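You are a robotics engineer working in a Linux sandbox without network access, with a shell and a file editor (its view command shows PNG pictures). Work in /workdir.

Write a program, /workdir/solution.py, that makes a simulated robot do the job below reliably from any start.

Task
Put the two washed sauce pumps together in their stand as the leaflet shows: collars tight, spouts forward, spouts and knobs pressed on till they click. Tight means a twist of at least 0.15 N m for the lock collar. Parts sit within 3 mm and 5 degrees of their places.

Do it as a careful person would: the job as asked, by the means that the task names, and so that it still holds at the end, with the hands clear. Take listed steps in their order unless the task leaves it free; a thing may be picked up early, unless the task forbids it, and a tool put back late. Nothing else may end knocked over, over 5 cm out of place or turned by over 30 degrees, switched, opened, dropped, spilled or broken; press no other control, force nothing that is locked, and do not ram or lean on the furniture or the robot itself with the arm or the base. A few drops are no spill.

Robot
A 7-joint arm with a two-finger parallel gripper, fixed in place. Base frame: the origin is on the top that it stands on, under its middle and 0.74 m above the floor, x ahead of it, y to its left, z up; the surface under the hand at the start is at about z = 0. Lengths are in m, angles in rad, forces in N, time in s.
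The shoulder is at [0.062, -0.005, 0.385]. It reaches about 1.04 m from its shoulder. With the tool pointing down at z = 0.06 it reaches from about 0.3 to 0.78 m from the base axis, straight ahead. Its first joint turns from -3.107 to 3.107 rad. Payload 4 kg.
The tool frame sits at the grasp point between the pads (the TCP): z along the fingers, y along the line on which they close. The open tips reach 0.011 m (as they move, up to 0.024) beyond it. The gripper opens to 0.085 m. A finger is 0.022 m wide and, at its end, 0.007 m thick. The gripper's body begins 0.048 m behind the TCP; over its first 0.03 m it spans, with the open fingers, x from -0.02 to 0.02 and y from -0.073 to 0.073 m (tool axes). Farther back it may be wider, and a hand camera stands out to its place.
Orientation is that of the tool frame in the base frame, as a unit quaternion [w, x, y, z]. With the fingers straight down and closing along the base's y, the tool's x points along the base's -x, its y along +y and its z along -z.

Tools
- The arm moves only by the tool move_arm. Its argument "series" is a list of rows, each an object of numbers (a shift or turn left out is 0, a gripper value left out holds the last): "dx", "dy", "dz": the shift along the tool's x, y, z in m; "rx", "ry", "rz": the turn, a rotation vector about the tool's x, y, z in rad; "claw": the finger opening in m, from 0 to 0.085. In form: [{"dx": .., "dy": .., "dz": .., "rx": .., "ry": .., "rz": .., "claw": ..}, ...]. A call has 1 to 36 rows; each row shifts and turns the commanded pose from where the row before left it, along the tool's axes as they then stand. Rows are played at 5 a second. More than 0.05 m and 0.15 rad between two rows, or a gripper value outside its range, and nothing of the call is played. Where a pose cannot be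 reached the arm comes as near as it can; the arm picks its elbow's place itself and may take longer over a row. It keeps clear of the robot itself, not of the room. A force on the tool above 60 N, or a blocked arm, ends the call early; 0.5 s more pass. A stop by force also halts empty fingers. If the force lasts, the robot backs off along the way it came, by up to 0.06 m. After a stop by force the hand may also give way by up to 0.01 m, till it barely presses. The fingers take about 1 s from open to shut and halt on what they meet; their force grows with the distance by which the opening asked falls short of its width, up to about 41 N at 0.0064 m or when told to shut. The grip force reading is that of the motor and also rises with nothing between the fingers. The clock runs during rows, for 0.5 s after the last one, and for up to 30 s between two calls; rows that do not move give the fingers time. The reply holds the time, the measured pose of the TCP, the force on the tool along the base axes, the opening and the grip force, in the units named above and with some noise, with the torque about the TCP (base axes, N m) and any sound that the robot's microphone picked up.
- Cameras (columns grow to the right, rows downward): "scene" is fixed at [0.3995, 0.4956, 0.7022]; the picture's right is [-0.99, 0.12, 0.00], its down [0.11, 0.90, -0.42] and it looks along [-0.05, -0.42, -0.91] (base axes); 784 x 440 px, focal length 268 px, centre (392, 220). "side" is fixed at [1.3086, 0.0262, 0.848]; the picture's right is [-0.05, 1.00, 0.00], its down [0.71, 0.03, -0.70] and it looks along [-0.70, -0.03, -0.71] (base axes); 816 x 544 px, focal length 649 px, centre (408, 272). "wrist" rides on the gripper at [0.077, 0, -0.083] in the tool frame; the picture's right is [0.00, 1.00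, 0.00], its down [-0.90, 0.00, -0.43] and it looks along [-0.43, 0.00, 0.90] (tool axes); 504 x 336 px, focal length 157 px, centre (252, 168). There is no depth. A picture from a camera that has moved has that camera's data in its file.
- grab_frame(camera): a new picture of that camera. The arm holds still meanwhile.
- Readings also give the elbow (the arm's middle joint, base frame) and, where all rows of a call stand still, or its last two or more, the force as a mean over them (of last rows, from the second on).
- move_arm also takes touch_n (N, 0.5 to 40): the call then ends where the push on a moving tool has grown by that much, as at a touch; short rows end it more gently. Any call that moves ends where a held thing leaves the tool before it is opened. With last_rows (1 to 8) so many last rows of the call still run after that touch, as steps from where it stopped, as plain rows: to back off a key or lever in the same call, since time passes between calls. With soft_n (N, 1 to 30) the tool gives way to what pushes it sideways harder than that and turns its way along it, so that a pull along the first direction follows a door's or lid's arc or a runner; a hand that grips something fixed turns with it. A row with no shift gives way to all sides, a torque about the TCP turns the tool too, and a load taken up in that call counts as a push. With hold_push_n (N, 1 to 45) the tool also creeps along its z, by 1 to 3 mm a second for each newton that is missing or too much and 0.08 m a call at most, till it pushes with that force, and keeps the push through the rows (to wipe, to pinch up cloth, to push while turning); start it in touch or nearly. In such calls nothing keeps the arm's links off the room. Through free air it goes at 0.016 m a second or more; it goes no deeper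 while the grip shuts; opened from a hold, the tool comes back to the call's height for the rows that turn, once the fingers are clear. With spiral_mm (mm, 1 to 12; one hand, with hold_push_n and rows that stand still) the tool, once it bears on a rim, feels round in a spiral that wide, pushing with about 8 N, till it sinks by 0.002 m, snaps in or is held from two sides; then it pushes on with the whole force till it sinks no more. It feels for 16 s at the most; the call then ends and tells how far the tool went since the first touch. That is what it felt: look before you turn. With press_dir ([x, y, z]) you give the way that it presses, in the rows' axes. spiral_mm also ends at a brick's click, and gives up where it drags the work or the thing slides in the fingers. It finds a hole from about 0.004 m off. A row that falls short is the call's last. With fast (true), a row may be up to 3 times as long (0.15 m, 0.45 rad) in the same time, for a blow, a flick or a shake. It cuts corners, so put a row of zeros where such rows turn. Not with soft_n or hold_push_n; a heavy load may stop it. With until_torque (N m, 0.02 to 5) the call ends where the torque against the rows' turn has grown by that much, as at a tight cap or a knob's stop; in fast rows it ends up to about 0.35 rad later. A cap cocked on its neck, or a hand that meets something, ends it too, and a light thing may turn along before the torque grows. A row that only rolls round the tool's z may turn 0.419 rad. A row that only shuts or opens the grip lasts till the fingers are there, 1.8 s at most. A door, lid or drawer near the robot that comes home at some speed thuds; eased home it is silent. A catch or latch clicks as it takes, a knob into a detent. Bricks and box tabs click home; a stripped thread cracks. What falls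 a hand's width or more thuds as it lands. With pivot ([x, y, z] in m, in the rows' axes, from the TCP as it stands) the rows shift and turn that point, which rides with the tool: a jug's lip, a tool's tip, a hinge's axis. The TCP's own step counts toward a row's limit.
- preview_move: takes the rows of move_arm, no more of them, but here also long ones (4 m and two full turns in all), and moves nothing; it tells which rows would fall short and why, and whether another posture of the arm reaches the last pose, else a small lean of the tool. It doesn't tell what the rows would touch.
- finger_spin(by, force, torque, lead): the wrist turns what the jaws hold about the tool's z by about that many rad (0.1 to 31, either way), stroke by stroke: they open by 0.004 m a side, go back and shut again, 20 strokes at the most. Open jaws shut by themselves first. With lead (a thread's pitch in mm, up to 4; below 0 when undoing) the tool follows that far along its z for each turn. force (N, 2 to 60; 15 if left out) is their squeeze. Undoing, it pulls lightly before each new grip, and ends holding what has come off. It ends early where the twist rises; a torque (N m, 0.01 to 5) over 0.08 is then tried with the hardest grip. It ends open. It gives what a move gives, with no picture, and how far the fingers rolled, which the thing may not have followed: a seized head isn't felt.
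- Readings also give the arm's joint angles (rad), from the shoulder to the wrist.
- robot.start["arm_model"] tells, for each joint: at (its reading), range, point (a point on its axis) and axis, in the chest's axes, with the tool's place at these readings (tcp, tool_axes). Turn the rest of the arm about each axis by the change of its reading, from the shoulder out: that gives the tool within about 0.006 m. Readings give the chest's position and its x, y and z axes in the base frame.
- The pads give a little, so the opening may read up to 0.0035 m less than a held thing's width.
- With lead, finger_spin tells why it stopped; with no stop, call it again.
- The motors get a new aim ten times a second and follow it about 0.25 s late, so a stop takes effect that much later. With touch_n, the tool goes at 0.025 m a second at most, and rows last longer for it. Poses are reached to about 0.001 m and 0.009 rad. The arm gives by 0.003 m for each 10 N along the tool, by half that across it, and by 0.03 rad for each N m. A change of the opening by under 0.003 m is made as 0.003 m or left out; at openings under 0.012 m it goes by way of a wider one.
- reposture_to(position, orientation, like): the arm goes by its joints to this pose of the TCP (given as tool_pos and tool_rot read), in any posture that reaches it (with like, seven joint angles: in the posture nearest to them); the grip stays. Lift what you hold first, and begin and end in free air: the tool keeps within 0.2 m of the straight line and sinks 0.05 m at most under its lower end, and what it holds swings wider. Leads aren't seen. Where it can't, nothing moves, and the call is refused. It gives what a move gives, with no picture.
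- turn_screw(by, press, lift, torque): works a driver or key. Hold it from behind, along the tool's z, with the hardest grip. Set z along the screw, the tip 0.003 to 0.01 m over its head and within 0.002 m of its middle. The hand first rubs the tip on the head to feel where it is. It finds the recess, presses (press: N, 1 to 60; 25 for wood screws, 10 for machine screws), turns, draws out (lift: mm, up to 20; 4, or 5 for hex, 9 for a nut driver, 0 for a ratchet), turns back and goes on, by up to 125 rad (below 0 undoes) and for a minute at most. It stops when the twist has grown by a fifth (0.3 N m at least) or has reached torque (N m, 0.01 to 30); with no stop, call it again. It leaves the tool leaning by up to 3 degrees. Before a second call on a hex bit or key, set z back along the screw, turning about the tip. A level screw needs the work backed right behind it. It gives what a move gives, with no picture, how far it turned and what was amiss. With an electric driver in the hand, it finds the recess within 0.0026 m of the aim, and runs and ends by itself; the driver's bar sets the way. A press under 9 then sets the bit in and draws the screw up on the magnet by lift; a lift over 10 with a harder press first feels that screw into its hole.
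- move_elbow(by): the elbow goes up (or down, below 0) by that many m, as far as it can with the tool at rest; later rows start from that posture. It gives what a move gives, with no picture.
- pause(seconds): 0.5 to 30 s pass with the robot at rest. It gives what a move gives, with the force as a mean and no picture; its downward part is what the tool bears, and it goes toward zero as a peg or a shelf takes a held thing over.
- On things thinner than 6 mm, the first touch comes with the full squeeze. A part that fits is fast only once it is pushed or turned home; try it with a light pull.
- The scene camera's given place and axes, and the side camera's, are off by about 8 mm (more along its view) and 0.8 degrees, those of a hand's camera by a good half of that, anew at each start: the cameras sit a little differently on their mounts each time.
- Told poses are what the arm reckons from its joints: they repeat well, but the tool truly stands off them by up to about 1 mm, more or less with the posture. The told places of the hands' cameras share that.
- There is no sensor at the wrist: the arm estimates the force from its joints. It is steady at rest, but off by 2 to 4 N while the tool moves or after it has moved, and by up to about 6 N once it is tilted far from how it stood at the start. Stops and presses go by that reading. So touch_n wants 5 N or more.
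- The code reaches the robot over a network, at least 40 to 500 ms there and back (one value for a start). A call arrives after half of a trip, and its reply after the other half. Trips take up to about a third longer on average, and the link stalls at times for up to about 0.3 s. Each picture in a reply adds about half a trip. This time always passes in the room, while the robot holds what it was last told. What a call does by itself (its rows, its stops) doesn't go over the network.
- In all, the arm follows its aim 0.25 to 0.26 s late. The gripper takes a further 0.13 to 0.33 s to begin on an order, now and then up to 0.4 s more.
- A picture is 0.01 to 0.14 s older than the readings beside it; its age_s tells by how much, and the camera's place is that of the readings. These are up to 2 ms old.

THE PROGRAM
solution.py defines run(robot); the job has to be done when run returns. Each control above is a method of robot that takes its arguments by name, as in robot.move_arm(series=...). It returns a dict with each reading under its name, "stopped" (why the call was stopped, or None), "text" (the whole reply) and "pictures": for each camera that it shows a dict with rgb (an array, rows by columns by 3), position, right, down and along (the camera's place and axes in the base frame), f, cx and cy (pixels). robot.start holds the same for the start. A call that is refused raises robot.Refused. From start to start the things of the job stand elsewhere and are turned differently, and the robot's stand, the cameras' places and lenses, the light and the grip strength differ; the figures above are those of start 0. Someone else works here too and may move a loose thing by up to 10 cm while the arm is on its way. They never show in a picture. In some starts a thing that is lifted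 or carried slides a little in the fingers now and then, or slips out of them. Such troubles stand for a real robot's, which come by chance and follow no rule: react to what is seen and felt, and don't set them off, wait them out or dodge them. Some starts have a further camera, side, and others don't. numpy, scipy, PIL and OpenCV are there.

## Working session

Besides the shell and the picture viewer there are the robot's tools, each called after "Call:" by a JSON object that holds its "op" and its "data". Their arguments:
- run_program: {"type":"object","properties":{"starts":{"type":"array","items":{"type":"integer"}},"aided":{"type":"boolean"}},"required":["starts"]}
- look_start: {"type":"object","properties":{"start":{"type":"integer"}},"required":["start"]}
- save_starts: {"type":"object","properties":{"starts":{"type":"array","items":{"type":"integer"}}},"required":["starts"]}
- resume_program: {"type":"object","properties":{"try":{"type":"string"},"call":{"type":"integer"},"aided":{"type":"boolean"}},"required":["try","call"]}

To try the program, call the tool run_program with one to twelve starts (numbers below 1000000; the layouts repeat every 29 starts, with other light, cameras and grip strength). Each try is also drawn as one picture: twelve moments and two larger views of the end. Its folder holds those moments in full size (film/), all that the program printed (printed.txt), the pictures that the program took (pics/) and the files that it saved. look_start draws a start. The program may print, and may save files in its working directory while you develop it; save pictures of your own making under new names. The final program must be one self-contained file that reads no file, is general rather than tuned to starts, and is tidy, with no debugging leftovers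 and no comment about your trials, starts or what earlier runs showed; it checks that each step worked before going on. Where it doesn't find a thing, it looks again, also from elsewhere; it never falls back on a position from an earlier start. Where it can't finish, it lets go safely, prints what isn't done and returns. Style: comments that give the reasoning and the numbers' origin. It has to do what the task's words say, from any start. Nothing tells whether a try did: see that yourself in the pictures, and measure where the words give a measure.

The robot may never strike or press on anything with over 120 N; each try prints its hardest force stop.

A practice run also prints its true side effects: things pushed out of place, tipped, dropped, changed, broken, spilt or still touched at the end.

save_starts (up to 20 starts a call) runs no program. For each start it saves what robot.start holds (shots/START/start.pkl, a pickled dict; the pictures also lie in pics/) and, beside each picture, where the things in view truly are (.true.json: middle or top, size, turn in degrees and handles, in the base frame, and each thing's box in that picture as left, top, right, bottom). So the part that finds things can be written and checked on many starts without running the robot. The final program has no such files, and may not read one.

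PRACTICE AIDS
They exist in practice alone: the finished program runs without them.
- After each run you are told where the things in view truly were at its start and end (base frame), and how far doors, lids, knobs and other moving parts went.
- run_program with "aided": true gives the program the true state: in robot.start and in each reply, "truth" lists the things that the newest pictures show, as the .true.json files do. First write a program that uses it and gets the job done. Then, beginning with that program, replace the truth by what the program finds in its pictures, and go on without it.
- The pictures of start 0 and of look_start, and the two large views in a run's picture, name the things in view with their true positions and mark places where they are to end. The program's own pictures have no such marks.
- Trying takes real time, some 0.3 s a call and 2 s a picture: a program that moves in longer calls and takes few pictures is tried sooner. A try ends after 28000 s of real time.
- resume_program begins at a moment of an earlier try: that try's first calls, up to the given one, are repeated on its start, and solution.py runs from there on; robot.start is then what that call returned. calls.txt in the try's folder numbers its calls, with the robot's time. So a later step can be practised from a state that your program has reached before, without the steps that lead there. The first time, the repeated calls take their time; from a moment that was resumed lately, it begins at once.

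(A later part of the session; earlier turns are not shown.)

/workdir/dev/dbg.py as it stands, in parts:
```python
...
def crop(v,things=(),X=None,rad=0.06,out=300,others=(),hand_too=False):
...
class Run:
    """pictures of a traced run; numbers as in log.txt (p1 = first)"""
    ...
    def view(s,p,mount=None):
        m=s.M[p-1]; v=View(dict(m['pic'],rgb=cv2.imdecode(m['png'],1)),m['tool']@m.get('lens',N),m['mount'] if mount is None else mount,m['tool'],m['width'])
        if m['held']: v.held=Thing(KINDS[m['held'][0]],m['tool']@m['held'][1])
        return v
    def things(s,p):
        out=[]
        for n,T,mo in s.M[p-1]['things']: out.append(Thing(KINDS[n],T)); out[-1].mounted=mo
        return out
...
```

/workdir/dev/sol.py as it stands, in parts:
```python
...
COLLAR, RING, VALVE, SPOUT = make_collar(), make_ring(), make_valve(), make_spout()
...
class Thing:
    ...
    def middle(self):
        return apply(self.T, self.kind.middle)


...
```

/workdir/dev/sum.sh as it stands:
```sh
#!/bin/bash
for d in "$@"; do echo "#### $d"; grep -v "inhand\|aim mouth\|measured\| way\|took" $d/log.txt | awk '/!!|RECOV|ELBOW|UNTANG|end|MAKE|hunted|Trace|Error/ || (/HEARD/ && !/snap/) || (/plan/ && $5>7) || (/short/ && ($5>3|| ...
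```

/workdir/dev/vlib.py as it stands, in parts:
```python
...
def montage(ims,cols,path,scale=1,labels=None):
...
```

Call:
{"op": "run_program", "data": {"starts": [173,184,191,190,194,200,175], "aided": true}}

```text
start 173: the program ran to its end; ended at 1406 s after 979 calls; force stops 0; side effects: none; picture: runs/036_start173/film.png
truly, at the start (base frame, m): sauce jar middle [0.861, -0.17, 0.062], turned 145.0 degrees; pump cover middle [0.802, -0.386, 0.029], turned 126.0 degrees; valve ball middle [0.435, 0.094, 0.017], turned 55.0 degrees; pump plunger middle [0.327, 0.012, 0.077], turned -45.0 degrees; portion ring middle [0.557, 0.09, 0.008], turned -124.0 degrees; outlet valve middle [0.6, 0.161, 0.011], turned -40.0 degrees; sauce jar middle [0.642, 0.04, 0.054], turned -138.0 degrees; pump cover middle [0.568, -0.257, 0.063], turned -139.0 degrees; valve ball middle [0.439, 0.277, 0.009], turned -124.0 degrees; pump plunger middle [0.286, 0.054, 0.077], turned -45.0 degrees; portion ring middle [0.134, 0.039, 0.008], turned 34.0 degrees; outlet valve middle [0.37, -0.031, 0.011], turned 14.0 degrees; lock collar middle [0.384, 0.182, 0.017], turned -45.0 degrees; ketchup knob middle [0.322, 0.219, 0.021], turned 8.0 degrees; sauce spout middle [0.502, 0.151, 0.018], turned -19.0 degrees; lock collar middle [0.329, 0.135, 0.017], turned -45.0 degrees
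truly, at the end (base frame, m): sauce jar middle [0.48, -0.005, 0.062], turned 135.0 degrees; pump cover middle [0.479, -0.004, 0.081], turned 134.0 degrees; valve ball middle [0.535, -0.085, 0.041], turned -17.0 degrees; pump plunger middle [0.536, -0.086, 0.123], turned -55.0 degrees; portion ring middle [0.536, -0.086, 0.149], turned -154.0 degrees; outlet valve middle [0.502, 0.019, 0.131], turned -108.0 degrees; sauce jar middle [0.548, -0.073, 0.062], turned 135.0 degrees; pump cover middle [0.548, -0.073, 0.081], turned 135.0 degrees; valve ball middle [0.467, -0.016, 0.041], turned 69.0 degrees; pump plunger middle [0.466, -0.017, 0.123], turned -36.0 degrees; portion ring middle [0.466, -0.017, 0.149], turned -72.0 degrees; outlet valve middle [0.571, -0.05, 0.131], turned -153.0 degrees; lock collar middle [0.466, -0.017, 0.132], turned 77.0 degrees; ketchup knob middle [0.536, -0.086, 0.195], turned -146.0 degrees; sauce spout middle [0.588, -0.033, 0.152], turned 136.0 degrees; lock collar middle [0.535, -0.086, 0.132], turned 105.0 degrees
Trying again, as the arm's joints would run into their stops.
Both pumps are assembled.

start 184: the program ran to its end; ended at 1410 s after 840 calls; force stops 0; side effects: none; picture: runs/036_start184/film.png
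truly, at the start (base frame, m): sauce jar middle [0.615, 0.139, 0.054], turned -62.0 degrees; pump cover middle [0.887, -0.127, 0.063], turned -76.0 degrees; valve ball middle [0.24, 0.285, 0.009], turned 148.0 degrees; pump plunger middle [0.363, 0.048, 0.077], turned -45.0 degrees; portion ring middle [0.306, 0.41, 0.008], turned 104.0 degrees; outlet valve middle [0.504, 0.298, 0.011], turned -107.0 degrees; sauce jar middle [0.815, -0.247, 0.061], turned 42.0 degrees; pump cover middle [0.714, -0.36, 0.055], turned -68.0 degrees; valve ball middle [0.56, 0.254, 0.009], turned -33.0 degrees; pump plunger middle [0.321, 0.089, 0.077], turned -45.0 degrees; portion ring middle [0.332, -0.015, 0.012], turned -37.0 degrees; outlet valve middle [0.593, 0.223, 0.011], turned 73.0 degrees; lock collar middle [0.419, 0.217, 0.017], turned -45.0 degrees; ketchup knob middle [0.368, 0.269, 0.021], turned -45.0 degrees; sauce spout middle [0.284, 0.133, 0.04], turned 135.0 degrees; lock collar middle [0.364, 0.171, 0.017], turned -45.0 degrees
truly, at the end (base frame, m): sauce jar middle [0.583, -0.037, 0.062], turned -45.0 degrees; pump cover middle [0.583, -0.037, 0.081], turned 135.0 degrees; valve ball middle [0.501, 0.021, 0.041], turned -104.0 degrees; pump plunger middle [0.57, -0.05, 0.123], turned -59.0 degrees; portion ring middle [0.502, 0.019, 0.149], turned -126.0 degrees; outlet valve middle [0.538, 0.056, 0.131], turned 141.0 degrees; sauce jar middle [0.514, 0.032, 0.062], turned 135.0 degrees; pump cover middle [0.514, 0.033, 0.081], turned 135.0 degrees; valve ball middle [0.571, -0.05, 0.041], turned -171.0 degrees; pump plunger middle [0.502, 0.02, 0.123], turned 132.0 degrees; portion ring middle [0.57, -0.05, 0.149], turned -74.0 degrees; outlet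 valve middle [0.606, -0.014, 0.131], turned 1.0 degrees; lock collar middle [0.502, 0.02, 0.132], turned -137.0 degrees; ketchup knob middle [0.57, -0.05, 0.195], turned -112.0 degrees; sauce spout middle [0.623, 0.003, 0.152], turned 135.0 degrees; lock collar middle [0.57, -0.05, 0.132], turned 134.0 degrees
Both pumps are assembled.

start 191: the program ran to its end; ended at 1771 s after 1191 calls; force stops 0; side effects: none; picture: runs/036_start191/film.png
truly, at the start (base frame, m): sauce jar middle [0.781, -0.12, 0.062], turned 155.0 degrees; pump cover middle [0.706, -0.419, 0.055], turned -45.0 degrees; valve ball middle [0.25, 0.371, 0.009], turned -150.0 degrees; pump plunger middle [0.363, 0.047, 0.077], turned -45.0 degrees; portion ring middle [0.597, 0.121, 0.008], turned -137.0 degrees; outlet valve middle [0.502, 0.287, 0.007], turned -45.0 degrees; sauce jar middle [0.91, -0.209, 0.054], turned 131.0 degrees; pump cover middle [0.612, -0.143, 0.063], turned 138.0 degrees; valve ball middle [0.614, 0.161, 0.009], turned -139.0 degrees; pump plunger middle [0.321, 0.089, 0.077], turned -45.0 degrees; portion ring middle [0.548, 0.255, 0.012], turned 138.0 degrees; outlet valve middle [0.565, 0.165, 0.011], turned 76.0 degrees; lock collar middle [0.419, 0.217, 0.017], turned -45.0 degrees; ketchup knob middle [0.348, 0.249, 0.021], turned -33.0 degrees; sauce spout middle [0.193, -0.005, 0.013], turned -144.0 degrees; lock collar middle [0.369, 0.157, 0.017], turned -127.0 degrees
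truly, at the end (base frame, m): sauce jar middle [0.515, 0.031, 0.062], turned 135.0 degrees; pump cover middle [0.515, 0.032, 0.081], turned 135.0 degrees; valve ball middle [0.503, 0.02, 0.041], turned 123.0 degrees; pump plunger middle [0.571, -0.05, 0.123], turned -71.0 degrees; portion ring middle [0.571, -0.05, 0.149], turned 94.0 degrees; outlet valve middle [0.538, 0.055, 0.131], turned 101.0 degrees; sauce jar middle [0.583, -0.037, 0.062], turned 135.0 degrees; pump cover middle [0.584, -0.038, 0.081], turned 134.0 degrees; valve ball middle [0.572, -0.05, 0.041], turned -27.0 degrees; pump plunger middle [0.503, 0.019, 0.123], turned 139.0 degrees; portion ring middle [0.503, 0.019, 0.149], turned 119.0 degrees; outlet valve middle [0.607, -0.015, 0.131], turned 32.0 degrees; lock collar middle [0.502, 0.019, 0.132], turned 101.0 degrees; ketchup knob middle [0.571, -0.05, 0.195], turned 113.0 degrees; sauce spout middle [0.624, 0.003, 0.152], turned 135.0 degrees; lock collar middle [0.571, -0.05, 0.132], turned 111.0 degrees
Trying again, as the fingers missed the part.
Trying again, as the hand met something on its way in.
Trying again, as the spout was moved.
Trying again, as the spout was moved.
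Trying again, as the spout was moved.
Trying again, as the spout was moved.
Trying again, as the spout was moved.
Trying again, as the spout was moved.
Both pumps are assembled.

start 190: the program ran to its end; ended at 1579 s after 1081 calls; force stops 0; side effects: none; picture: runs/036_start190/film.png
truly, at the start (base frame, m): sauce jar middle [0.888, -0.145, 0.062], turned -25.0 degrees; pump cover middle [0.896, -0.268, 0.055], turned -43.0 degrees; valve ball middle [0.22, 0.207, 0.009], turned 94.0 degrees; pump plunger middle [0.363, 0.048, 0.077], turned -45.0 degrees; portion ring middle [0.301, 0.338, 0.008], turned 83.0 degrees; outlet valve middle [0.57, 0.23, 0.007], turned 133.0 degrees; sauce jar middle [0.646, 0.119, 0.054], turned 43.0 degrees; pump cover middle [0.679, -0.448, 0.025], turned 78.0 degrees; valve ball middle [0.292, 0.172, 0.017], turned -76.0 degrees; pump plunger middle [0.321, 0.089, 0.077], turned -45.0 degrees; portion ring middle [0.384, -0.084, 0.008], turned 38.0 degrees; outlet valve middle [0.181, 0.234, 0.011], turned 131.0 degrees; lock collar middle [0.419, 0.217, 0.017], turned -45.0 degrees; ketchup knob middle [0.368, 0.269, 0.021], turned -45.0 degrees; sauce spout middle [0.458, -0.044, 0.013], turned -111.0 degrees; lock collar middle [0.364, 0.171, 0.017], turned -45.0 degrees
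truly, at the end (base frame, m): sauce jar middle [0.514, 0.032, 0.062], turned -45.0 degrees; pump cover middle [0.582, -0.037, 0.081], turned 136.0 degrees; valve ball middle [0.5, 0.019, 0.041], turned 4.0 degrees; pump plunger middle [0.57, -0.05, 0.123], turned -52.0 degrees; portion ring middle [0.5, 0.019, 0.149], turned 28.0 degrees; outlet valve middle [0.605, -0.013, 0.131], turned 121.0 degrees; sauce jar middle [0.583, -0.037, 0.062], turned 135.0 degrees; pump cover middle [0.513, 0.031, 0.081], turned 135.0 degrees; valve ball middle [0.57, -0.049, 0.041], turned 9.0 degrees; pump plunger middle [0.5, 0.019, 0.123], turned 136.0 degrees; portion ring middle [0.57, -0.05, 0.149], turned 57.0 degrees; outlet valve middle [0.537, 0.055, 0.131], turned 165.0 degrees; lock collar middle [0.5, 0.019, 0.132], turned -138.0 degrees; ketchup knob middle [0.57, -0.05, 0.195], turned -103.0 degrees; sauce spout middle [0.622, 0.004, 0.152], turned 136.0 degrees; lock collar middle [0.57, -0.05, 0.132], turned -166.0 degrees
Both pumps are assembled.

start 194: the program ran to its end; ended at 1596 s after 973 calls; force stops 0; side effects: none; picture: runs/036_start194/film.png
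truly, at the start (base frame, m): sauce jar middle [0.753, 0.076, 0.054], turned -130.0 degrees; pump cover middle [0.811, -0.238, 0.055], turned 149.0 degrees; valve ball middle [0.577, 0.235, 0.009], turned 156.0 degrees; pump plunger middle [0.327, 0.083, 0.077], turned -45.0 degrees; portion ring middle [0.611, 0.074, 0.008], turned -134.0 degrees; outlet valve middle [0.433, 0.206, 0.019], turned -39.0 degrees; sauce jar middle [0.708, -0.005, 0.062], turned -136.0 degrees; pump cover middle [0.603, -0.222, 0.063], turned -137.0 degrees; valve ball middle [0.631, 0.167, 0.009], turned 19.0 degrees; pump plunger middle [0.286, 0.125, 0.077], turned -45.0 degrees; portion ring middle [0.4, 0.344, 0.016], turned 54.0 degrees; outlet valve middle [0.182, 0.317, 0.011], turned 9.0 degrees; lock collar middle [0.384, 0.253, 0.017], turned -45.0 degrees; ketchup knob middle [0.332, 0.304, 0.021], turned -45.0 degrees; sauce spout middle [0.212, 0.112, 0.014], turned -106.0 degrees; lock collar middle [0.329, 0.206, 0.017], turned -45.0 degrees
truly, at the end (base frame, m): sauce jar middle [0.478, 0.066, 0.062], turned -45.0 degrees; pump cover middle [0.477, 0.066, 0.081], turned 135.0 degrees; valve ball middle [0.464, 0.055, 0.041], turned -43.0 degrees; pump plunger middle [0.535, -0.015, 0.123], turned -64.0 degrees; portion ring middle [0.535, -0.015, 0.149], turned -125.0 degrees; outlet valve middle [0.57, 0.021, 0.131], turned -138.0 degrees; sauce jar middle [0.548, -0.002, 0.062], turned -45.0 degrees; pump cover middle [0.547, -0.002, 0.081], turned 135.0 degrees; valve ball middle [0.536, -0.014, 0.041], turned -21.0 degrees; pump plunger middle [0.465, 0.054, 0.123], turned 122.0 degrees; portion ring middle [0.465, 0.054, 0.149], turned -62.0 degrees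; outlet valve middle [0.501, 0.089, 0.131], turned -148.0 degrees; lock collar middle [0.464, 0.054, 0.132], turned -137.0 degrees; ketchup knob middle [0.535, -0.015, 0.195], turned -112.0 degrees; sauce spout middle [0.588, 0.039, 0.152], turned 136.0 degrees; lock collar middle [0.535, -0.015, 0.132], turned 44.0 degrees
Trying again, as the fingers missed the part.
Both pumps are assembled.

start 200: the program ran to its end; ended at 1803 s after 1011 calls; force stops 0; side effects: none; picture: runs/036_start200/film.png
truly, at the start (base frame, m): sauce jar middle [0.803, -0.123, 0.062], turned 115.0 degrees; pump cover middle [0.809, -0.312, 0.055], turned 97.0 degrees; valve ball middle [0.342, 0.351, 0.009], turned 171.0 degrees; pump plunger middle [0.363, 0.047, 0.077], turned -45.0 degrees; portion ring middle [0.445, -0.097, 0.008], turned -146.0 degrees; outlet valve middle [0.584, 0.235, 0.011], turned 46.0 degrees; sauce jar middle [0.62, 0.136, 0.054], turned -151.0 degrees; pump cover middle [0.578, -0.181, 0.063], turned 124.0 degrees; valve ball middle [0.366, -0.006, 0.009], turned 97.0 degrees; pump plunger middle [0.321, 0.089, 0.077], turned -45.0 degrees; portion ring middle [0.419, 0.373, 0.008], turned 47.0 degrees; outlet valve middle [0.475, 0.095, 0.007], turned 48.0 degrees; lock collar middle [0.419, 0.217, 0.017], turned -45.0 degrees; ketchup knob middle [0.368, 0.269, 0.021], turned -45.0 degrees; sauce spout middle [0.206, 0.107, 0.013], turned -86.0 degrees; lock collar middle [0.364, 0.17, 0.017], turned -45.0 degrees
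truly, at the end (base frame, m): sauce jar middle [0.514, 0.032, 0.062], turned 135.0 degrees; pump cover middle [0.514, 0.033, 0.081], turned 135.0 degrees; valve ball middle [0.502, 0.021, 0.041], turned 71.0 degrees; pump plunger middle [0.571, -0.051, 0.123], turned -50.0 degrees; portion ring middle [0.571, -0.051, 0.149], turned -8.0 degrees; outlet valve middle [0.538, 0.055, 0.131], turned -5.0 degrees; sauce jar middle [0.583, -0.037, 0.062], turned 135.0 degrees; pump cover middle [0.583, -0.038, 0.081], turned 136.0 degrees; valve ball middle [0.572, -0.051, 0.041], turned -127.0 degrees; pump plunger middle [0.501, 0.019, 0.123], turned 141.0 degrees; portion ring middle [0.501, 0.019, 0.149], turned -100.0 degrees; outlet valve middle [0.607, -0.014, 0.131], turned -100.0 degrees; lock collar middle [0.501, 0.02, 0.132], turned 100.0 degrees; ketchup knob middle [0.571, -0.051, 0.195], turned -104.0 degrees; sauce spout middle [0.623, 0.003, 0.152], turned 136.0 degrees; lock collar middle [0.571, -0.051, 0.132], turned -167.0 degrees
Both pumps are assembled.

start 175: the program ran to its end; ended at 1359 s after 918 calls; force stops 0; side effects: none; picture: runs/036_start175/film.png
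truly, at the start (base frame, m): sauce jar middle [0.784, -0.096, 0.062], turned -34.0 degrees; pump cover middle [0.797, -0.291, 0.055], turned -44.0 degrees; valve ball middle [0.25, 0.083, 0.009], turned -145.0 degrees; pump plunger middle [0.363, 0.047, 0.077], turned -45.0 degrees; portion ring middle [0.584, 0.188, 0.008], turned -121.0 degrees; outlet valve middle [0.458, 0.078, 0.011], turned -114.0 degrees; sauce jar middle [0.72, 0.016, 0.061], turned 46.0 degrees; pump cover middle [0.603, -0.167, 0.063], turned 128.0 degrees; valve ball middle [0.591, 0.096, 0.009], turned 178.0 degrees; pump plunger middle [0.321, 0.089, 0.077], turned -45.0 degrees; portion ring middle [0.171, 0.017, 0.008], turned 95.0 degrees; outlet valve middle [0.552, 0.259, 0.011], turned 13.0 degrees; lock collar middle [0.438, 0.193, 0.017], turned -176.0 degrees; ketchup knob middle [0.374, 0.248, 0.021], turned -39.0 degrees; sauce spout middle [0.448, 0.354, 0.013], turned 82.0 degrees; lock collar middle [0.364, 0.17, 0.017], turned -45.0 degrees
truly, at the end (base frame, m): sauce jar middle [0.515, 0.031, 0.062], turned -45.0 degrees; pump cover middle [0.514, 0.031, 0.081], turned 135.0 degrees; valve ball middle [0.502, 0.018, 0.041], turned 76.0 degrees; pump plunger middle [0.569, -0.05, 0.123], turned -74.0 degrees; portion ring middle [0.569, -0.05, 0.149], turned 148.0 degrees; outlet valve middle [0.605, -0.014, 0.131], turned 160.0 degrees; sauce jar middle [0.582, -0.038, 0.062], turned 134.0 degrees; pump cover middle [0.582, -0.038, 0.081], turned 135.0 degrees; valve ball middle [0.569, -0.049, 0.041], turned 32.0 degrees; pump plunger middle [0.501, 0.019, 0.123], turned 140.0 degrees; portion ring middle [0.502, 0.019, 0.149], turned -35.0 degrees; outlet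 valve middle [0.538, 0.055, 0.131], turned -123.0 degrees; lock collar middle [0.569, -0.05, 0.132], turned 126.0 degrees; ketchup knob middle [0.569, -0.05, 0.195], turned -105.0 degrees; sauce spout middle [0.622, 0.003, 0.152], turned 135.0 degrees; lock collar middle [0.502, 0.019, 0.132], turned -164.0 degrees
Both pumps are assembled.
```

```bash
cd /workdir; N=22 dev/sum.sh runs/036_start{173,184,190,194,200,175}; grep -n "" runs/036_start191/log.txt | awk '/spout forward/{f=1} f' | cut -c1-190 | head -90
```

```text
#### runs/036_start173
  61   95 p15 survey [] [-2.1 -3.1 -3.4]
 214  294 p40  plan 21.4 w32 lean 33/24 open 54/44 -> stand rest t81
 223  304 p41 RECOVER the arm's joints would run into their stops
 228  312 p41 UNTANGLE [ 2.5 -1.2  2.7  1.1  1.   0.5 -0.6]
 240  338 p43  plan 21.3 w32 lean 33/24 open 54/44 -> stand rest t81
 319  443 p55 HEARD thud
 354  485 p61 HEARD thud
 611  943 p103  no plan
 611  943 p103 MAKE ROOM
 860 1254 p135  plan 17.6 w30 lean 50/60 open 44/42 -> cover rest t0
 977 1402 p152 == centred at the end red  real 2026
 977 1402 p152 == centred at the end yel  real 2026
 979 1406 p152 end real 2029
#### runs/036_start184
  61  107 p15 survey [] [-3.1 -1.8 -5.4]
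 228  361 p43 HEARD thud
 263  410 p49 HEARD thud
 463  846 p82 ELBOW [-521.0 47.7 624.0] [-1.3  1.  -1.2  2.2 -0.1 -0.1  1.3]
 489  887 p87 UNTANGLE [ 0.8  0.8 -0.4  2.2  2.2  0.4 -1.1]
 760 1285 p123  plan 15.2 w30 lean 36/76 open 52/42 -> cover rest t1
 820 1376 p133 == centred at the end red  real 1863
 820 1376 p133 == centred at the end yel  real 1863
 840 1410 p135 end real 1913
#### runs/036_start190
  61   97 p15 survey [] [-0.3 -0.8 3.0]
 173  246 p34  plan 11.9 w33 lean 45/45 open 55/45 -> stand rest t0
 238  344 p44  plan 13.4 w33 lean 31/75 open 55/45 -> jar mat rest t0
 327  453 p56 HEARD thud
 362  496 p62 HEARD thud
 741 1102 p118  plan 19.0 w14 lean 0/0 open 36/26 -> stand rest t90
 773 1152 p122  plan 12.1 w14 lean 60/30 open 36/26 -> parts mat rest t0
 800 1186 p126 UNTANGLE [ 1.5  0.9  0.6  2.4 -2.3  0.2  0.1]
 888 1315 p138  plan 21.8 w30 lean 3/3 open 52/42 -> parts mat rest t108
 917 1356 p142  plan 13.6 w30 lean 48/61 open 52/42 -> cover rest t1
 995 1466 p154  plan 15.2 w30 lean 36/76 open 52/42 -> cover rest t1
1060 1550 p165 == centred at the end red  real 2131
1060 1550 p165 == centred at the end yel  real 2131
1081 1579 p167 end real 2172
#### runs/036_start194
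 101  160 p25 survey [] [-2.6 -3.3 -1.1]
 225  369 p46 !! take the fingers missed the part
 225  369 p46 RECOVER the fingers missed the part
 296  471 p58 HEARD thud
 331  519 p64 HEARD thud
 810 1348 p134  plan 25.2 w30 lean 28/30 open 38/42 -> parts mat rest t108
 840 1396 p138  plan 14.5 w30 lean 50/60 open 52/42 -> cover rest t0
 952 1562 p154 == centred at the end red  real 2087
 952 1562 p154 == centred at the end yel  real 2087
 954 1569 p154  plan 7.1 w62 lean 45/45 open 84/74 -> cover
 973 1596 p156 end real 2133
#### runs/036_start200
  61  118 p15 survey [] [-5.2 -0.4 3.7]
 649 1203 p107  plan 19.0 w14 lean 15/15 open 36/26 -> stand rest t90
 684 1263 p111  plan 11.6 w14 lean 60/30 open 36/26 -> parts mat rest t0
 687 1269 p112 ELBOW [-175.1 -37.3 343.1] [-0.4  1.7 -0.9  2.  -0.6  0.   2.6]
 814 1470 p127  plan 23.8 w30 lean 18/18 open 44/42 -> parts mat rest t108
 843 1519 p131  plan 13.5 w30 lean 48/60 open 52/42 -> cover rest t0
 924 1658 p143  plan 14.7 w30 lean 36/75 open 52/42 -> cover rest t0
 990 1766 p153 == centred at the end red  real 2264
 990 1766 p153 == centred at the end yel  real 2264
1011 1803 p155 end real 2316
#### runs/036_start175
  61   97 p15 survey [] [5.2 -1.2 7.9]
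 263  368 p49 HEARD thud
 718 1082 p117  plan 21.8 w30 lean 3/3 open 52/42 -> parts mat rest t108
 747 1122 p121  plan 13.6 w30 lean 48/61 open 52/42 -> cover rest t1
 816 1222 p133  plan 14.5 w30 lean 50/60 open 52/42 -> cover rest t0
 878 1303 p143 == centred at the end red  real 1826
 910 1351 p145 ELBOW [-520.7 12.6 574.1] [-1.3  1.1 -1.   2.   0.4  0.2  1.1]
 916 1356 p147 == centred at the end yel  real 1918
 918 1359 p147 end real 1920
211: 879 1343 p135 == spout forward and pressed on red  real 1820
212: 887 1351 p137  seen spout [194.6 -4.6 13.1] y-53 t107.7 err[1.6 0.4 0.1] b0.54
213: 889 1362 p137  plan 23.1 w30 lean 30/30 open 52/42 -> parts mat rest t108
214: 897 1373 p138  took spout [194.8 -5.0 13.1] y-53 t107.8 err[1.8 -0.0 0.1] moved [0.2 -0.4 0.0] w28.8
215: 897 1373 p138  way 19 foot [44, 44, 43, 42, 57, 57, 57, 58, 43]
216: 901 1377 p139  inhand spout [379.5 205.1 55.5] y-105 t107.3 err[-0.5 0.1 0.5] d [-0.5 0.0 0.1] [ 0.2 -0.5 -0.2] s0.51
217: 901 1377 p139  aim mouth [0.0 0.0 0.0] seat [0.0 0.0 0.0]
218: 906 1383 p139  short -0.2 off [-0.7 -0.1]
219: 916 1393 p141  seen spout [380.9 206.1 21.1] y-105 t107.7 err[0.9 0.1 0.1] b0.55
220: 919 1408 p141  raised [168.0 -20.0 77.9] tool [0.3 0.5 0.1]
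221: 921 1409 p141  plan 13.4 w30 lean 48/60 open 52/42 -> cover rest t0
222: 929 1420 p142  took spout [381.0 206.3 21.1] y-105 t107.7 err[1.0 0.3 0.1] moved [0.1 0.2 -0.0] w30.0
223: 929 1420 p142  way 47 foot [52, 53, 55, 63, 134, 148, 157, 205, 177]
224: 933 1428 p143  inhand spout [629.4 -14.6 208.3] y-4 t0.8 err[-0.6 -0.6 -1.7] d [0.5 -0.1 -0.2] [ 3.3 -0.8  1.9] s0.65
225: 933 1428 p143  aim mouth [0.5 -0.0 21.1] seat [0.5 -0.0 0.1]
226: 936 1431 p144  inhand spout [629.8 -14.7 208.1] y-2 t0.6 err[-0.2 -0.7 -0.9] d [0.0 -0.1 -0.1] [ 1.4 -0.4  0.9] s0.59
227: 936 1431 p144  aim mouth [0.7 -0.1 21.2] seat [0.7 -0.1 0.2]
228: 951 1447 p144  short 0.4 off [0.3 1.4]
229: 961 1458 p146  seen spout [630.0 -10.4 150.9] y5 t3.2 err[-3.0 0.6 -1.1] b0.52
230: 967 1466 p148  measured cover [582.6 -38.5 81.7] y44 t0.2 err[-1.4 -0.5 0.7] off[0.5 -0.9]
231: 967 1466 p148  accept spout [631.2 -11.5 151.3] y5 t6.7 err[-1.8 -0.5 -0.7] rel [-0.2 -1.2 0.3] -39.5 b0.55
232: 969 1470 p148  plan 0.1 w11 lean 0/0 open 33/23 -> cover
233: 977 1481 p149  took spout [629.9 -13.8 152.0] y5 t0.9 err[-3.1 -2.8 -0.0] moved [0.5 0.0 -0.2] w10.7
234: 980 1484 p150  inhand spout [623.5 1.2 163.5] y45 t0.7 err[-2.5 -1.8 -0.5] d [0.8 -0.0 0.0] [-0.   0.4 -0.1] s0.41
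235: 980 1484 p150  aim mouth [0.0 0.0 11.0] seat [0.0 0.0 0.0]
236: 985 1490 p150  short -0.5 off [0.2 -0.2]
237: 987 1495 p150 HEARD snap
238: 999 1510 p152  measured cover [582.5 -38.3 81.7] y44 t0.2 err[-1.5 -0.3 0.7] off[0.6 -0.7]
239: 999 1510 p152  accept spout [625.3 2.2 138.8] y44 t3.3 err[1.3 -0.8 -13.2] rel [3.6 -2.3 -13.9] -0.0 b0.51
240: 999 1510 p152 == spout forward and pressed on yel  real 2067
241:1007 1521 p154  seen spout [244.1 267.9 13.1] y25 t107.7 b0.57
242:1009 1533 p154  plan 15.2 w30 lean 33/75 open 52/42 -> cover rest t1
243:1017 1544 p155  took spout [243.8 268.0 13.1] y25 t107.7 moved [-0.3 0.1 -0.0] w30.0
244:1017 1544 p155  way 53 foot [44, 45, 42, 56, 99, 180, 220, 234, 177]
245:1021 1550 p156  inhand spout [561.3 61.4 208.2] y14 t1.2 d [-0.0 0.0 0.0] [ 0.1 -1.1  0. ] s0.58
246:1021 1550 p156  aim mouth [0.3 0.2 21.4] seat [0.3 0.2 0.4]
247:1026 1556 p156  short 0.9 off [-0.2 0.4]
248:1036 1568 p158  seen spout [560.4 64.3 151.3] y17 t4.1 b0.55
249:1042 1576 p160  measured cover [512.9 31.7 81.6] y46 t0.5 err[-1.1 -0.3 0.6] off[0.3 0.8]
250:1042 1576 p160  accept spout [561.7 63.7 151.5] y16 t7.5 rel [0.4 -2.4 1.5] -29.6 b0.56
251:1044 1580 p160  plan 0.1 w11 lean 1/1 open 33/23 -> cover
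252:1046 1582 p161 !! take the spout was moved
253:1046 1582 p161 RECOVER the spout was moved
254:1054 1591 p163  seen spout [560.7 64.3 151.2] y17 t4.1 b0.58
255:1060 1598 p165  measured cover [512.9 31.8 81.7] y45 t0.5 err[-1.1 -0.2 0.7] off[0.5 0.9]
256:1060 1598 p165  accept spout [561.6 63.9 151.0] y16 t6.6 rel [0.6 -0.7 1.0] -28.6 b0.61
257:1062 1604 p165  plan 0.2 w11 lean 0/0 open 33/23 -> cover
258:1064 1605 p166 !! take the spout was moved
259:1064 1605 p166 RECOVER the spout was moved
260:1072 1614 p168  seen spout [560.5 64.5 151.0] y17 t4.6 b0.57
261:1078 1622 p170  measured cover [512.7 31.9 81.9] y45 t0.5 err[-1.3 -0.1 0.9] off[0.4 1.1]
262:1078 1622 p170  accept spout [561.5 63.9 151.5] y16 t6.8 rel [0.6 -0.8 1.4] -28.7 b0.60
263:1080 1627 p170  plan 0.2 w11 lean 0/0 open 33/23 -> cover
264:1082 1628 p171 !! take the spout was moved
265:1082 1628 p171 RECOVER the spout was moved
266:1090 1637 p173  seen spout [560.8 64.5 151.1] y18 t4.2 b0.59
267:1096 1645 p175  measured cover [512.9 31.6 81.9] y45 t0.4 err[-1.1 -0.4 0.9] off[0.4 0.7]
268:1096 1645 p175  accept spout [561.6 63.7 151.2] y16 t6.7 rel [0.6 -0.7 1.0] -28.8 b0.61
269:1098 1650 p175  plan 0.2 w11 lean 0/0 open 33/23 -> cover
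270:1100 1651 p176 !! take the spout was moved
271:1100 1651 p176 RECOVER the spout was moved
272:1108 1660 p178  seen spout [560.7 64.5 151.0] y18 t4.0 b0.58
273:1114 1668 p180  measured cover [513.1 31.8 82.0] y45 t0.4 err[-0.9 -0.2 1.0] off[0.7 0.6]
274:1114 1668 p180  accept spout [561.6 63.8 151.3] y16 t6.5 rel [0.4 -0.9 0.9] -28.7 b0.60
275:1116 1673 p180  plan 0.2 w11 lean 0/0 open 33/23 -> cover
276:1118 1674 p181 !! take the spout was moved
277:1118 1674 p181 RECOVER the spout was moved
278:1126 1683 p183  seen spout [560.9 64.3 151.4] y17 t4.5 b0.57
279:1132 1691 p185  measured cover [513.1 31.8 82.0] y45 t0.4 err[-0.9 -0.2 1.0] off[0.7 0.6]
280:1132 1691 p185  accept spout [561.7 63.8 150.9] y16 t6.8 rel [0.4 -0.8 0.7] -29.0 b0.60
281:1134 1696 p185  plan 0.2 w11 lean 0/0 open 33/23 -> cover
282:1136 1698 p186 !! take the spout was moved
283:1136 1698 p186 RECOVER the spout was moved
284:1144 1707 p188  seen spout [560.5 64.3 151.7] y18 t3.8 b0.59
285:1150 1714 p190  measured cover [513.1 32.0 82.1] y45 t0.4 err[-0.9 0.0 1.1] off[0.8 0.8]
286:1150 1714 p190  accept spout [561.5 63.9 151.2] y16 t6.6 rel [0.3 -0.8 0.8] -28.8 b0.60
287:1152 1720 p190  plan 0.2 w11 lean 0/0 open 33/23 -> cover
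288:1160 1730 p191  took spout [561.1 61.6 152.4] y14 t2.1 moved [1.9 0.4 -0.0] w10.7
289:1163 1733 p192  inhand spout [553.5 72.0 162.8] y45 t0.9 d [0.5 -0.1 0.1] [ 0.  -0.1 -0.4] s0.38
290:1163 1733 p192  aim mouth [0.3 0.2 11.0] seat [0.3 0.2 -0.0]
291:1176 1747 p192  short 0.2 off [1.0 0.4]
292:1178 1752 p192 HEARD snap
293:1189 1766 p194  measured cover [514.1 31.3 82.0] y45 t0.4 err[-0.9 -0.7 1.0] off[1.1 -0.4]
294:1189 1766 p194  accept spout [555.8 72.1 143.4] y45 t1.9 rel [2.5 -1.4 -9.3] 0.5 b0.50
295:1189 1766 p194 == centred at the end red  real 2364
296:1189 1766 p194 == centred at the end yel  real 2364
297:1191 1771 p194 end real 2367
```

```bash
cd /workdir && sed -n 1,80p dev/dbg.py; grep -n -B8 -A3 "RECOVER the fingers missed\|RECOVER the hand met" runs/036_start191/log.txt runs/036_start194/log.txt | cut -d: -f2- | cut -c1-200 | sed 's/runs.036_start//'
```

```text
from sol import *
from vlib import montage,truth,load_start
import pickle,glob,json
from PIL import Image
def crop(v,things=(),X=None,rad=0.06,out=300,others=(),hand_too=False):
    h_,w_=v.image.shape[:2]
    if X is None: s=out/h_; o0=np.zeros(2); size=(int(w_*s),out)
    else:
        u=v.project(np.array(X)); h=rad*v.f/max(apply(inv(v.T),X)[2],0.02); s=out/(2*h); o0=u-h; size=(out,out)
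    src=v.image*(0.5+0.5*v.clear()[...,None]) if hand_too else v.image
    im=cv2.warpAffine(src,np.array([[s,0,-o0[0]*s],[0,s,-o0[1]*s]]),size,flags=cv2.INTER_CUBIC).clip(0,255).astype(np.uint8)
    for t in things:
        for tr in traces(t,[v],others):
            tr.locate()
            for p in (tr.pixels-o0)*s: cv2.circle(im,(int(p[0]*16),int(p[1]*16)),12,(255,0,255),-1,cv2.LINE_AA,4)
    return im
def tpose(st): return pose(st['tool_pos'],Rotation.from_quat(np.roll(st['tool_rot'],-1)).as_matrix())
N=pose((0.077,0,-0.083),np.array([[0,1,0],[-0.9027,0,-0.4303],[-0.4303,0,0.9027]]).T)
def old_views(run,mount):
    S=pickle.load(open(f'/workdir/runs/{run}/shots.pkl','rb'))
    return [View(s['pictures']['wrist'],mount,tpose(s['state']),s['state']['gripper_width']) if 'wrist' in s['pictures'] else None for s in S],S
def show(t): return '%s %s yaw %.1f tilt %.1f'%(t.kind.name,np.round(t.middle*1000,1),yaw_of(t.T)/DEG,tilt_of(t.T)/DEG)

def survey_log(run,mount=None):
    """views of a Spy log"""
    s,l=pickle.load(open(f'/workdir/runs/{run}/log.pkl','rb'))
    mount=np.zeros(6) if mount is None else mount
    st=s; V=[]; tr=[]
    for n,k,o in l:
        if 'tool_pos' in o and n!='preview_move': st=o
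        if n=='grab_frame' and 'wrist' in o['pictures']:
            V.append(View(o['pictures']['wrist'],tpose(st)@N,mount,tpose(st),st['gripper_width'])); tr.append(o.get('truth'))
    return s,V,tr
KINDS={k.name:k for k in list(KIT)+[STAND,LEAFLET,PEDESTAL,JAR_MAT,PARTS_MAT,BLUE_MAT,SURROUNDINGS]}
def scene(st):
    return [Thing(KINDS[n],T) for n,T in pickle.load(open('/workdir/dev/scenes.pkl','rb'))[st]]
np.set_printoptions(suppress=True,linewidth=200)
class Run:
    """pictures of a traced run; numbers as in log.txt (p1 = first)"""
    def __init__(s,name): s.dir=glob.glob(f'/workdir/runs/{name}*')[0]; s.M=pickle.load(open(s.dir+'/meta.pkl','rb'))
    def view(s,p,mount=None):
        m=s.M[p-1]; v=View(dict(m['pic'],rgb=cv2.imdecode(m['png'],1)),m['tool']@m.get('lens',N),m['mount'] if mount is None else mount,m['tool'],m['width'])
        if m['held']: v.held=Thing(KINDS[m['held'][0]],m['tool']@m['held'][1])
        return v
    def things(s,p):
        out=[]
        for n,T,mo in s.M[p-1]['things']: out.append(Thing(KINDS[n],T)); out[-1].mounted=mo
        return out
    def truth(s,p,name=''): return [(t['name'],t['centre'],t.get('turn')) for t in s.M[p-1]['truth'] or [] if name in t['name']]
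    def sheet(s,ps,path='/tmp/a.png',cols=3,out=336,X=None,rad=0.06,at=None,draw=True):
        ims=[]
        for p in ps:
            v=s.view(p); T=s.things(at or p)
            ims.append(crop(v,[t for t in T if t.kind in KIT or t.kind is STAND]*draw+[v.held]*bool(v.held and draw),X,rad,out,T))
        montage(ims,cols,path,labels=[str(p) for p in ps])
191/log.txt-1-  61   98 p15 survey [] [-2.5 -0.1 -4.4]
191/log.txt-2-  61   98 p15 == clear_round_stand  real 256
191/log.txt-3-  61   98 p15 == jar in place red  real 258
191/log.txt-4-  69  109 p17  seen jar [779.7 -120.3 61.7] y65 t0.4 err[-1.3 -0.3 -0.3] b0.73
191/log.txt-5-  71  114 p17  plan 2.1 w58 lean 15/15 open 80/70 -> stand
191/log.txt-6-  80  128 p18 !! take the fingers missed the part
7:  80  128 p18 RECOVER the fingers missed the part
191/log.txt-8-  88  137 p20  seen jar [908.7 -208.9 54.7] y-139 t0.3 err[-1.3 0.1 0.7] b0.65
191/log.txt-9-  90  141 p20  plan 6.5 w3 lean 30/30 open 25/15 -> stand
191/log.txt-10-  98  152 p21  took jar [908.7 -209.3 54.2] y-139 t0.2 err[-1.3 -0.3 0.2] moved [-0.0 -0.3 -0.5] w2.7
--
191/log.txt-13- 102  157 p22  aim mouth [0.0 0.0 39.0] seat [0.0 0.0 0.0]
191/log.txt-14- 112  170 p22  short 0.3 off [-1.4 2.1]
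191/log.txt-15- 120  178 p24  measured
191/log.txt-16- 120  178 p24  accept jar [581.4 -36.9 61.7] y-135 t1.0 err[-0.6 1.1 -0.3] rel [1.4 1.9 -0.3] 179.8 b0.71
191/log.txt-17- 120  178 p24 == jar in place yel  real 330
191/log.txt-18- 128  187 p26  seen jar [801.8 -137.4 61.9] y64 t0.6 err[7.8 16.6 -0.1] b0.43
191/log.txt-19- 130  190 p26  plan 3.4 w3 lean 15/15 open 25/15 -> stand
191/log.txt-20- 134  196 p27 !! take the hand met something on its way in
21: 134  196 p27 RECOVER the hand met something on its way in
191/log.txt-22- 142  203 p29  seen jar [796.2 -157.6 62.2] y64 t0.4 err[-0.8 -0.6 0.2] b0.74
191/log.txt-23- 144  206 p29  plan 3.4 w3 lean 15/15 open 25/15 -> stand
191/log.txt-24- 152  217 p30  took jar [796.2 -157.9 62.0] y64 t0.3 err[-0.8 -0.9 -0.0] moved [0.1 -0.3 -0.2] w2.7
--
194/log.txt-29- 193  317 p41  aim mouth [0.2 -0.1 90.0] seat [0.2 -0.1 0.0]
194/log.txt-30- 198  328 p41  short 1.0 off [-0.3 0.5]
194/log.txt-31- 206  339 p43  measured
194/log.txt-32- 206  339 p43  accept cover [545.4 -2.4 80.9] y45 t0.6 err[-0.6 0.6 -0.1] rel [-0.2 1.4 -0.1] 0.4 b0.57
194/log.txt-33- 206  339 p43 == cover in place yel  real 478
194/log.txt-34- 214  350 p45  seen cover [810.5 -237.0 55.2] y59 t0.4 err[-0.5 1.0 0.2] b0.60
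194/log.txt-35- 216  355 p45  plan 2.9 w33 lean 15/15 open 55/45 -> jar
194/log.txt-36- 225  369 p46 !! take the fingers missed the part
37: 225  369 p46 RECOVER the fingers missed the part
194/log.txt-38- 241  389 p50  seen cover [862.0 -302.9 25.2] y53 t81.7 err[-0.0 0.1 0.2] b0.51
194/log.txt-39- 243  394 p50  plan 5.4 w33 lean 39/45 open 55/45 -> jar
194/log.txt-40- 251  406 p51  took cover [861.9 -302.9 24.6] y52 t81.9 err[-0.1 0.1 -0.4] moved [-0.1 0.0 -0.6] w32.0
```

```bash
cd /workdir && awk '($1>=215 && $1<=228)' runs/036_start194/moves.txt | cut -c1-170; awk '($1>=70 && $1<=82)' runs/036_start191/moves.txt | cut -c1-170; cat > /tmp/q.py <<'E'
from dbg import *
R=Run('036_start194')
for p in (44,45,46,47): print(p,R.M[p-1]['n'],[(t['centre'],t.get('tilt')) for t in R.M[p-1]['truth'] if 'cover' in t['name']])
R=Run('036_start191')
for p in (17,18,19,26,27,28): print(p,R.M[p-1]['n'],[(t['centre'],t.get('tilt')) for t in R.M[p-1]['truth'] if 'jar' in t['name']])
ims=[]
for p,at in ((159,161),(160,161),(161,161),(151,153),(152,153),(191,192)):
    v=R.view(p); T=R.things(at); s=[t for t in T if t.kind is SPOUT and t.middle[2]>0.1 and (t.middle[0]<0.6)==(p>155)]
    X=(0.555,0.065,0.145) if p>155 else (0.62,0,0.145)
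    ims.append(crop(v,s,X,0.06,330,T))
montage(ims,3,'/tmp/a.png',labels='159 160 161 151 152 191'.split())
E
dev/py /tmp/q.py
```

```text
216 355.1 move_arm 9  [783.7 -247.3 172.3] F [-0.5, -0.1, 0.3] M [-0.11, 0.01, -0.19] w55.2 e [0.42, -0.14, 0.56] j [0.7, 0.0, 1.0, 0.1]   
217 356.3 pause 0 {'seconds': 0.5} [783.8 -247.0 172.7] F [-0.5, 0.0, 0.4] M [-0.11, 0.02, -0.19] w55.2 e [0.42, -0.14, 0.56] j [0.7, 0.0, 1.0, 0.1]   
219 360.4 move_arm 14 {'touch_n': 11} [796.9 -250.4 119.4] F [-0.2, -1.0, 1.3] M [0.24, 0.05, -0.04] w55.2 e [0.43, -0.14, 0.51] j [0.6, 0.0, 1.0, 0.1]   
220 361.4 move_arm 1  [796.6 -250.7 119.7] F [-0.2, -0.1, 0.3] M [0.15, 0.04, -0.07] w55.2 e [0.43, -0.14, 0.52] j [0.6, 0.0, 1.0, 0.1]   
221 362.4 move_arm 1  [797.7 -250.9 120.0] F [-0.4, -0.6, 0.4] M [0.18, 0.07, -0.07] w55.2 e [0.44, -0.14, 0.51] j [0.6, 0.0, 1.0, 0.1]   
222 363.4 move_arm 1  [796.5 -250.7 119.8] F [-0.6, -0.4, 0.5] M [0.25, -0.11, -0.15] w55.2 e [0.43, -0.14, 0.52] j [0.6, 0.0, 1.0, 0.1]   
223 365.4 move_arm 1  [796.6 -250.6 120.0] F [-0.7, -0.4, 0.3] M [0.24, -0.14, -0.15] w0.0 e [0.43, -0.14, 0.52] j [0.6, 0.0, 1.0, 0.1]   
224 367.4 move_arm 1  [796.6 -250.6 119.9] F [-0.6, -0.4, 0.3] M [0.26, -0.11, -0.14] w55.2 e [0.43, -0.14, 0.52] j [0.6, 0.0, 1.0, 0.1]   
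225 369.2 move_arm 5  [783.6 -247.6 172.7] F [0.3, -0.8, -0.9] M [0.19, -0.07, -0.05] w55.2 e [0.42, -0.14, 0.56] j [0.7, 0.0, 1.0, 0.1]   
227 372.0 move_arm 4  [754.2 -237.2 166.9] F [-0.8, 0.2, 1.3] M [0.11, -0.24, -0.13] w55.2 e [0.38, -0.16, 0.6] j [1.0, 0.0, 0.8, 0.4]   
228 373.3 pause 0 {'seconds': 0.5} [754.3 -237.1 167.2] F [-0.8, 0.2, 1.3] M [0.11, -0.23, -0.11] w55.2 e [0.38, -0.16, 0.6] j [1.0, 0.0, 0.8, 0.4]   
71 113.9 move_arm 14  [773.3 -136.1 162.1] F [0.9, -1.0, 0.3] M [0.02, 0.01, 0.05] w80.5 e [0.45, -0.09, 0.51] j [0.5, -0.7, 1.4, -1.6]   
72 115.1 pause 0 {'seconds': 0.5} [773.4 -136.0 162.4] F [0.9, -0.9, 0.3] M [-0.01, 0.0, 0.04] w80.5 e [0.45, -0.09, 0.51] j [0.5, -0.7, 1.4, -1.5]   
74 119.0 move_arm 14 {'touch_n': 11} [779.2 -120.8 107.9] F [-0.1, -0.1, 0.8] M [0.07, -0.17, 0.11] w80.5 e [0.46, -0.08, 0.48] j [0.5, -0.7, 1.4, -1.6]   
75 119.8 move_arm 1  [779.6 -122.6 108.9] F [0.4, -0.6, 0.8] M [0.01, -0.01, -0.06] w80.5 e [0.46, -0.09, 0.47] j [0.5, -0.7, 1.4, -1.6]   
76 120.7 move_arm 1  [779.7 -122.1 109.5] F [-0.2, -1.0, 0.7] M [-0.04, -0.16, -0.05] w80.5 e [0.46, -0.08, 0.48] j [0.5, -0.7, 1.4, -1.6]   
77 121.7 move_arm 1  [779.5 -122.1 109.1] F [-1.3, -0.7, 0.6] M [0.09, -0.17, -0.09] w80.5 e [0.46, -0.08, 0.47] j [0.5, -0.7, 1.4, -1.6]   
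78 124.0 move_arm 1  [779.9 -122.0 109.7] F [-1.4, -0.9, 1.6] M [0.15, -0.22, -0.13] w2.7 e [0.46, -0.08, 0.48] j [0.5, -0.7, 1.4, -1.6]   
79 126.0 move_arm 1  [779.5 -122.2 109.0] F [0.3, -0.6, 0.4] M [0.11, 0.0, -0.07] w80.5 e [0.46, -0.08, 0.47] j [0.5, -0.7, 1.4, -1.6]   
80 127.8 move_arm 5  [773.4 -135.4 162.2] F [0.4, 0.0, 0.2] M [0.01, 0.12, -0.12] w80.5 e [0.45, -0.09, 0.5] j [0.5, -0.8, 1.5, -1.6]   
82 132.0 move_arm 16  [839.9 -146.4 146.6] F [-1.2, 0.2, 3.1] M [-0.03, 0.06, 0.15] w80.5 e [0.44, 0.1, 0.53] j [1.1, -0.2, 0.5, -0.5]   
44 210 [([0.811, -0.238, 0.055], 0), ([0.546, -0.003, 0.081], 0)]
45 214 [([0.811, -0.238, 0.055], 0), ([0.546, -0.003, 0.081], 0)]
46 218 [([0.811, -0.238, 0.055], 0), ([0.546, -0.003, 0.081], 0)]
47 229 [([0.862, -0.303, 0.025], 81), ([0.546, -0.003, 0.081], 0)]
17 69 [([0.781, -0.12, 0.062], 0), ([0.91, -0.209, 0.054], 0)]
18 73 [([0.781, -0.12, 0.062], 0), ([0.91, -0.209, 0.054], 0)]
19 84 [([0.795, -0.155, 0.062], 0), ([0.91, -0.209, 0.054], 0)]
26 128 [([0.794, -0.154, 0.062], 0), ([0.582, -0.038, 0.062], 0)]
27 132 [([0.794, -0.154, 0.062], 0), ([0.582, -0.038, 0.062], 0)]
28 138 [([0.797, -0.157, 0.062], 0), ([0.582, -0.038, 0.062], 0)]
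```

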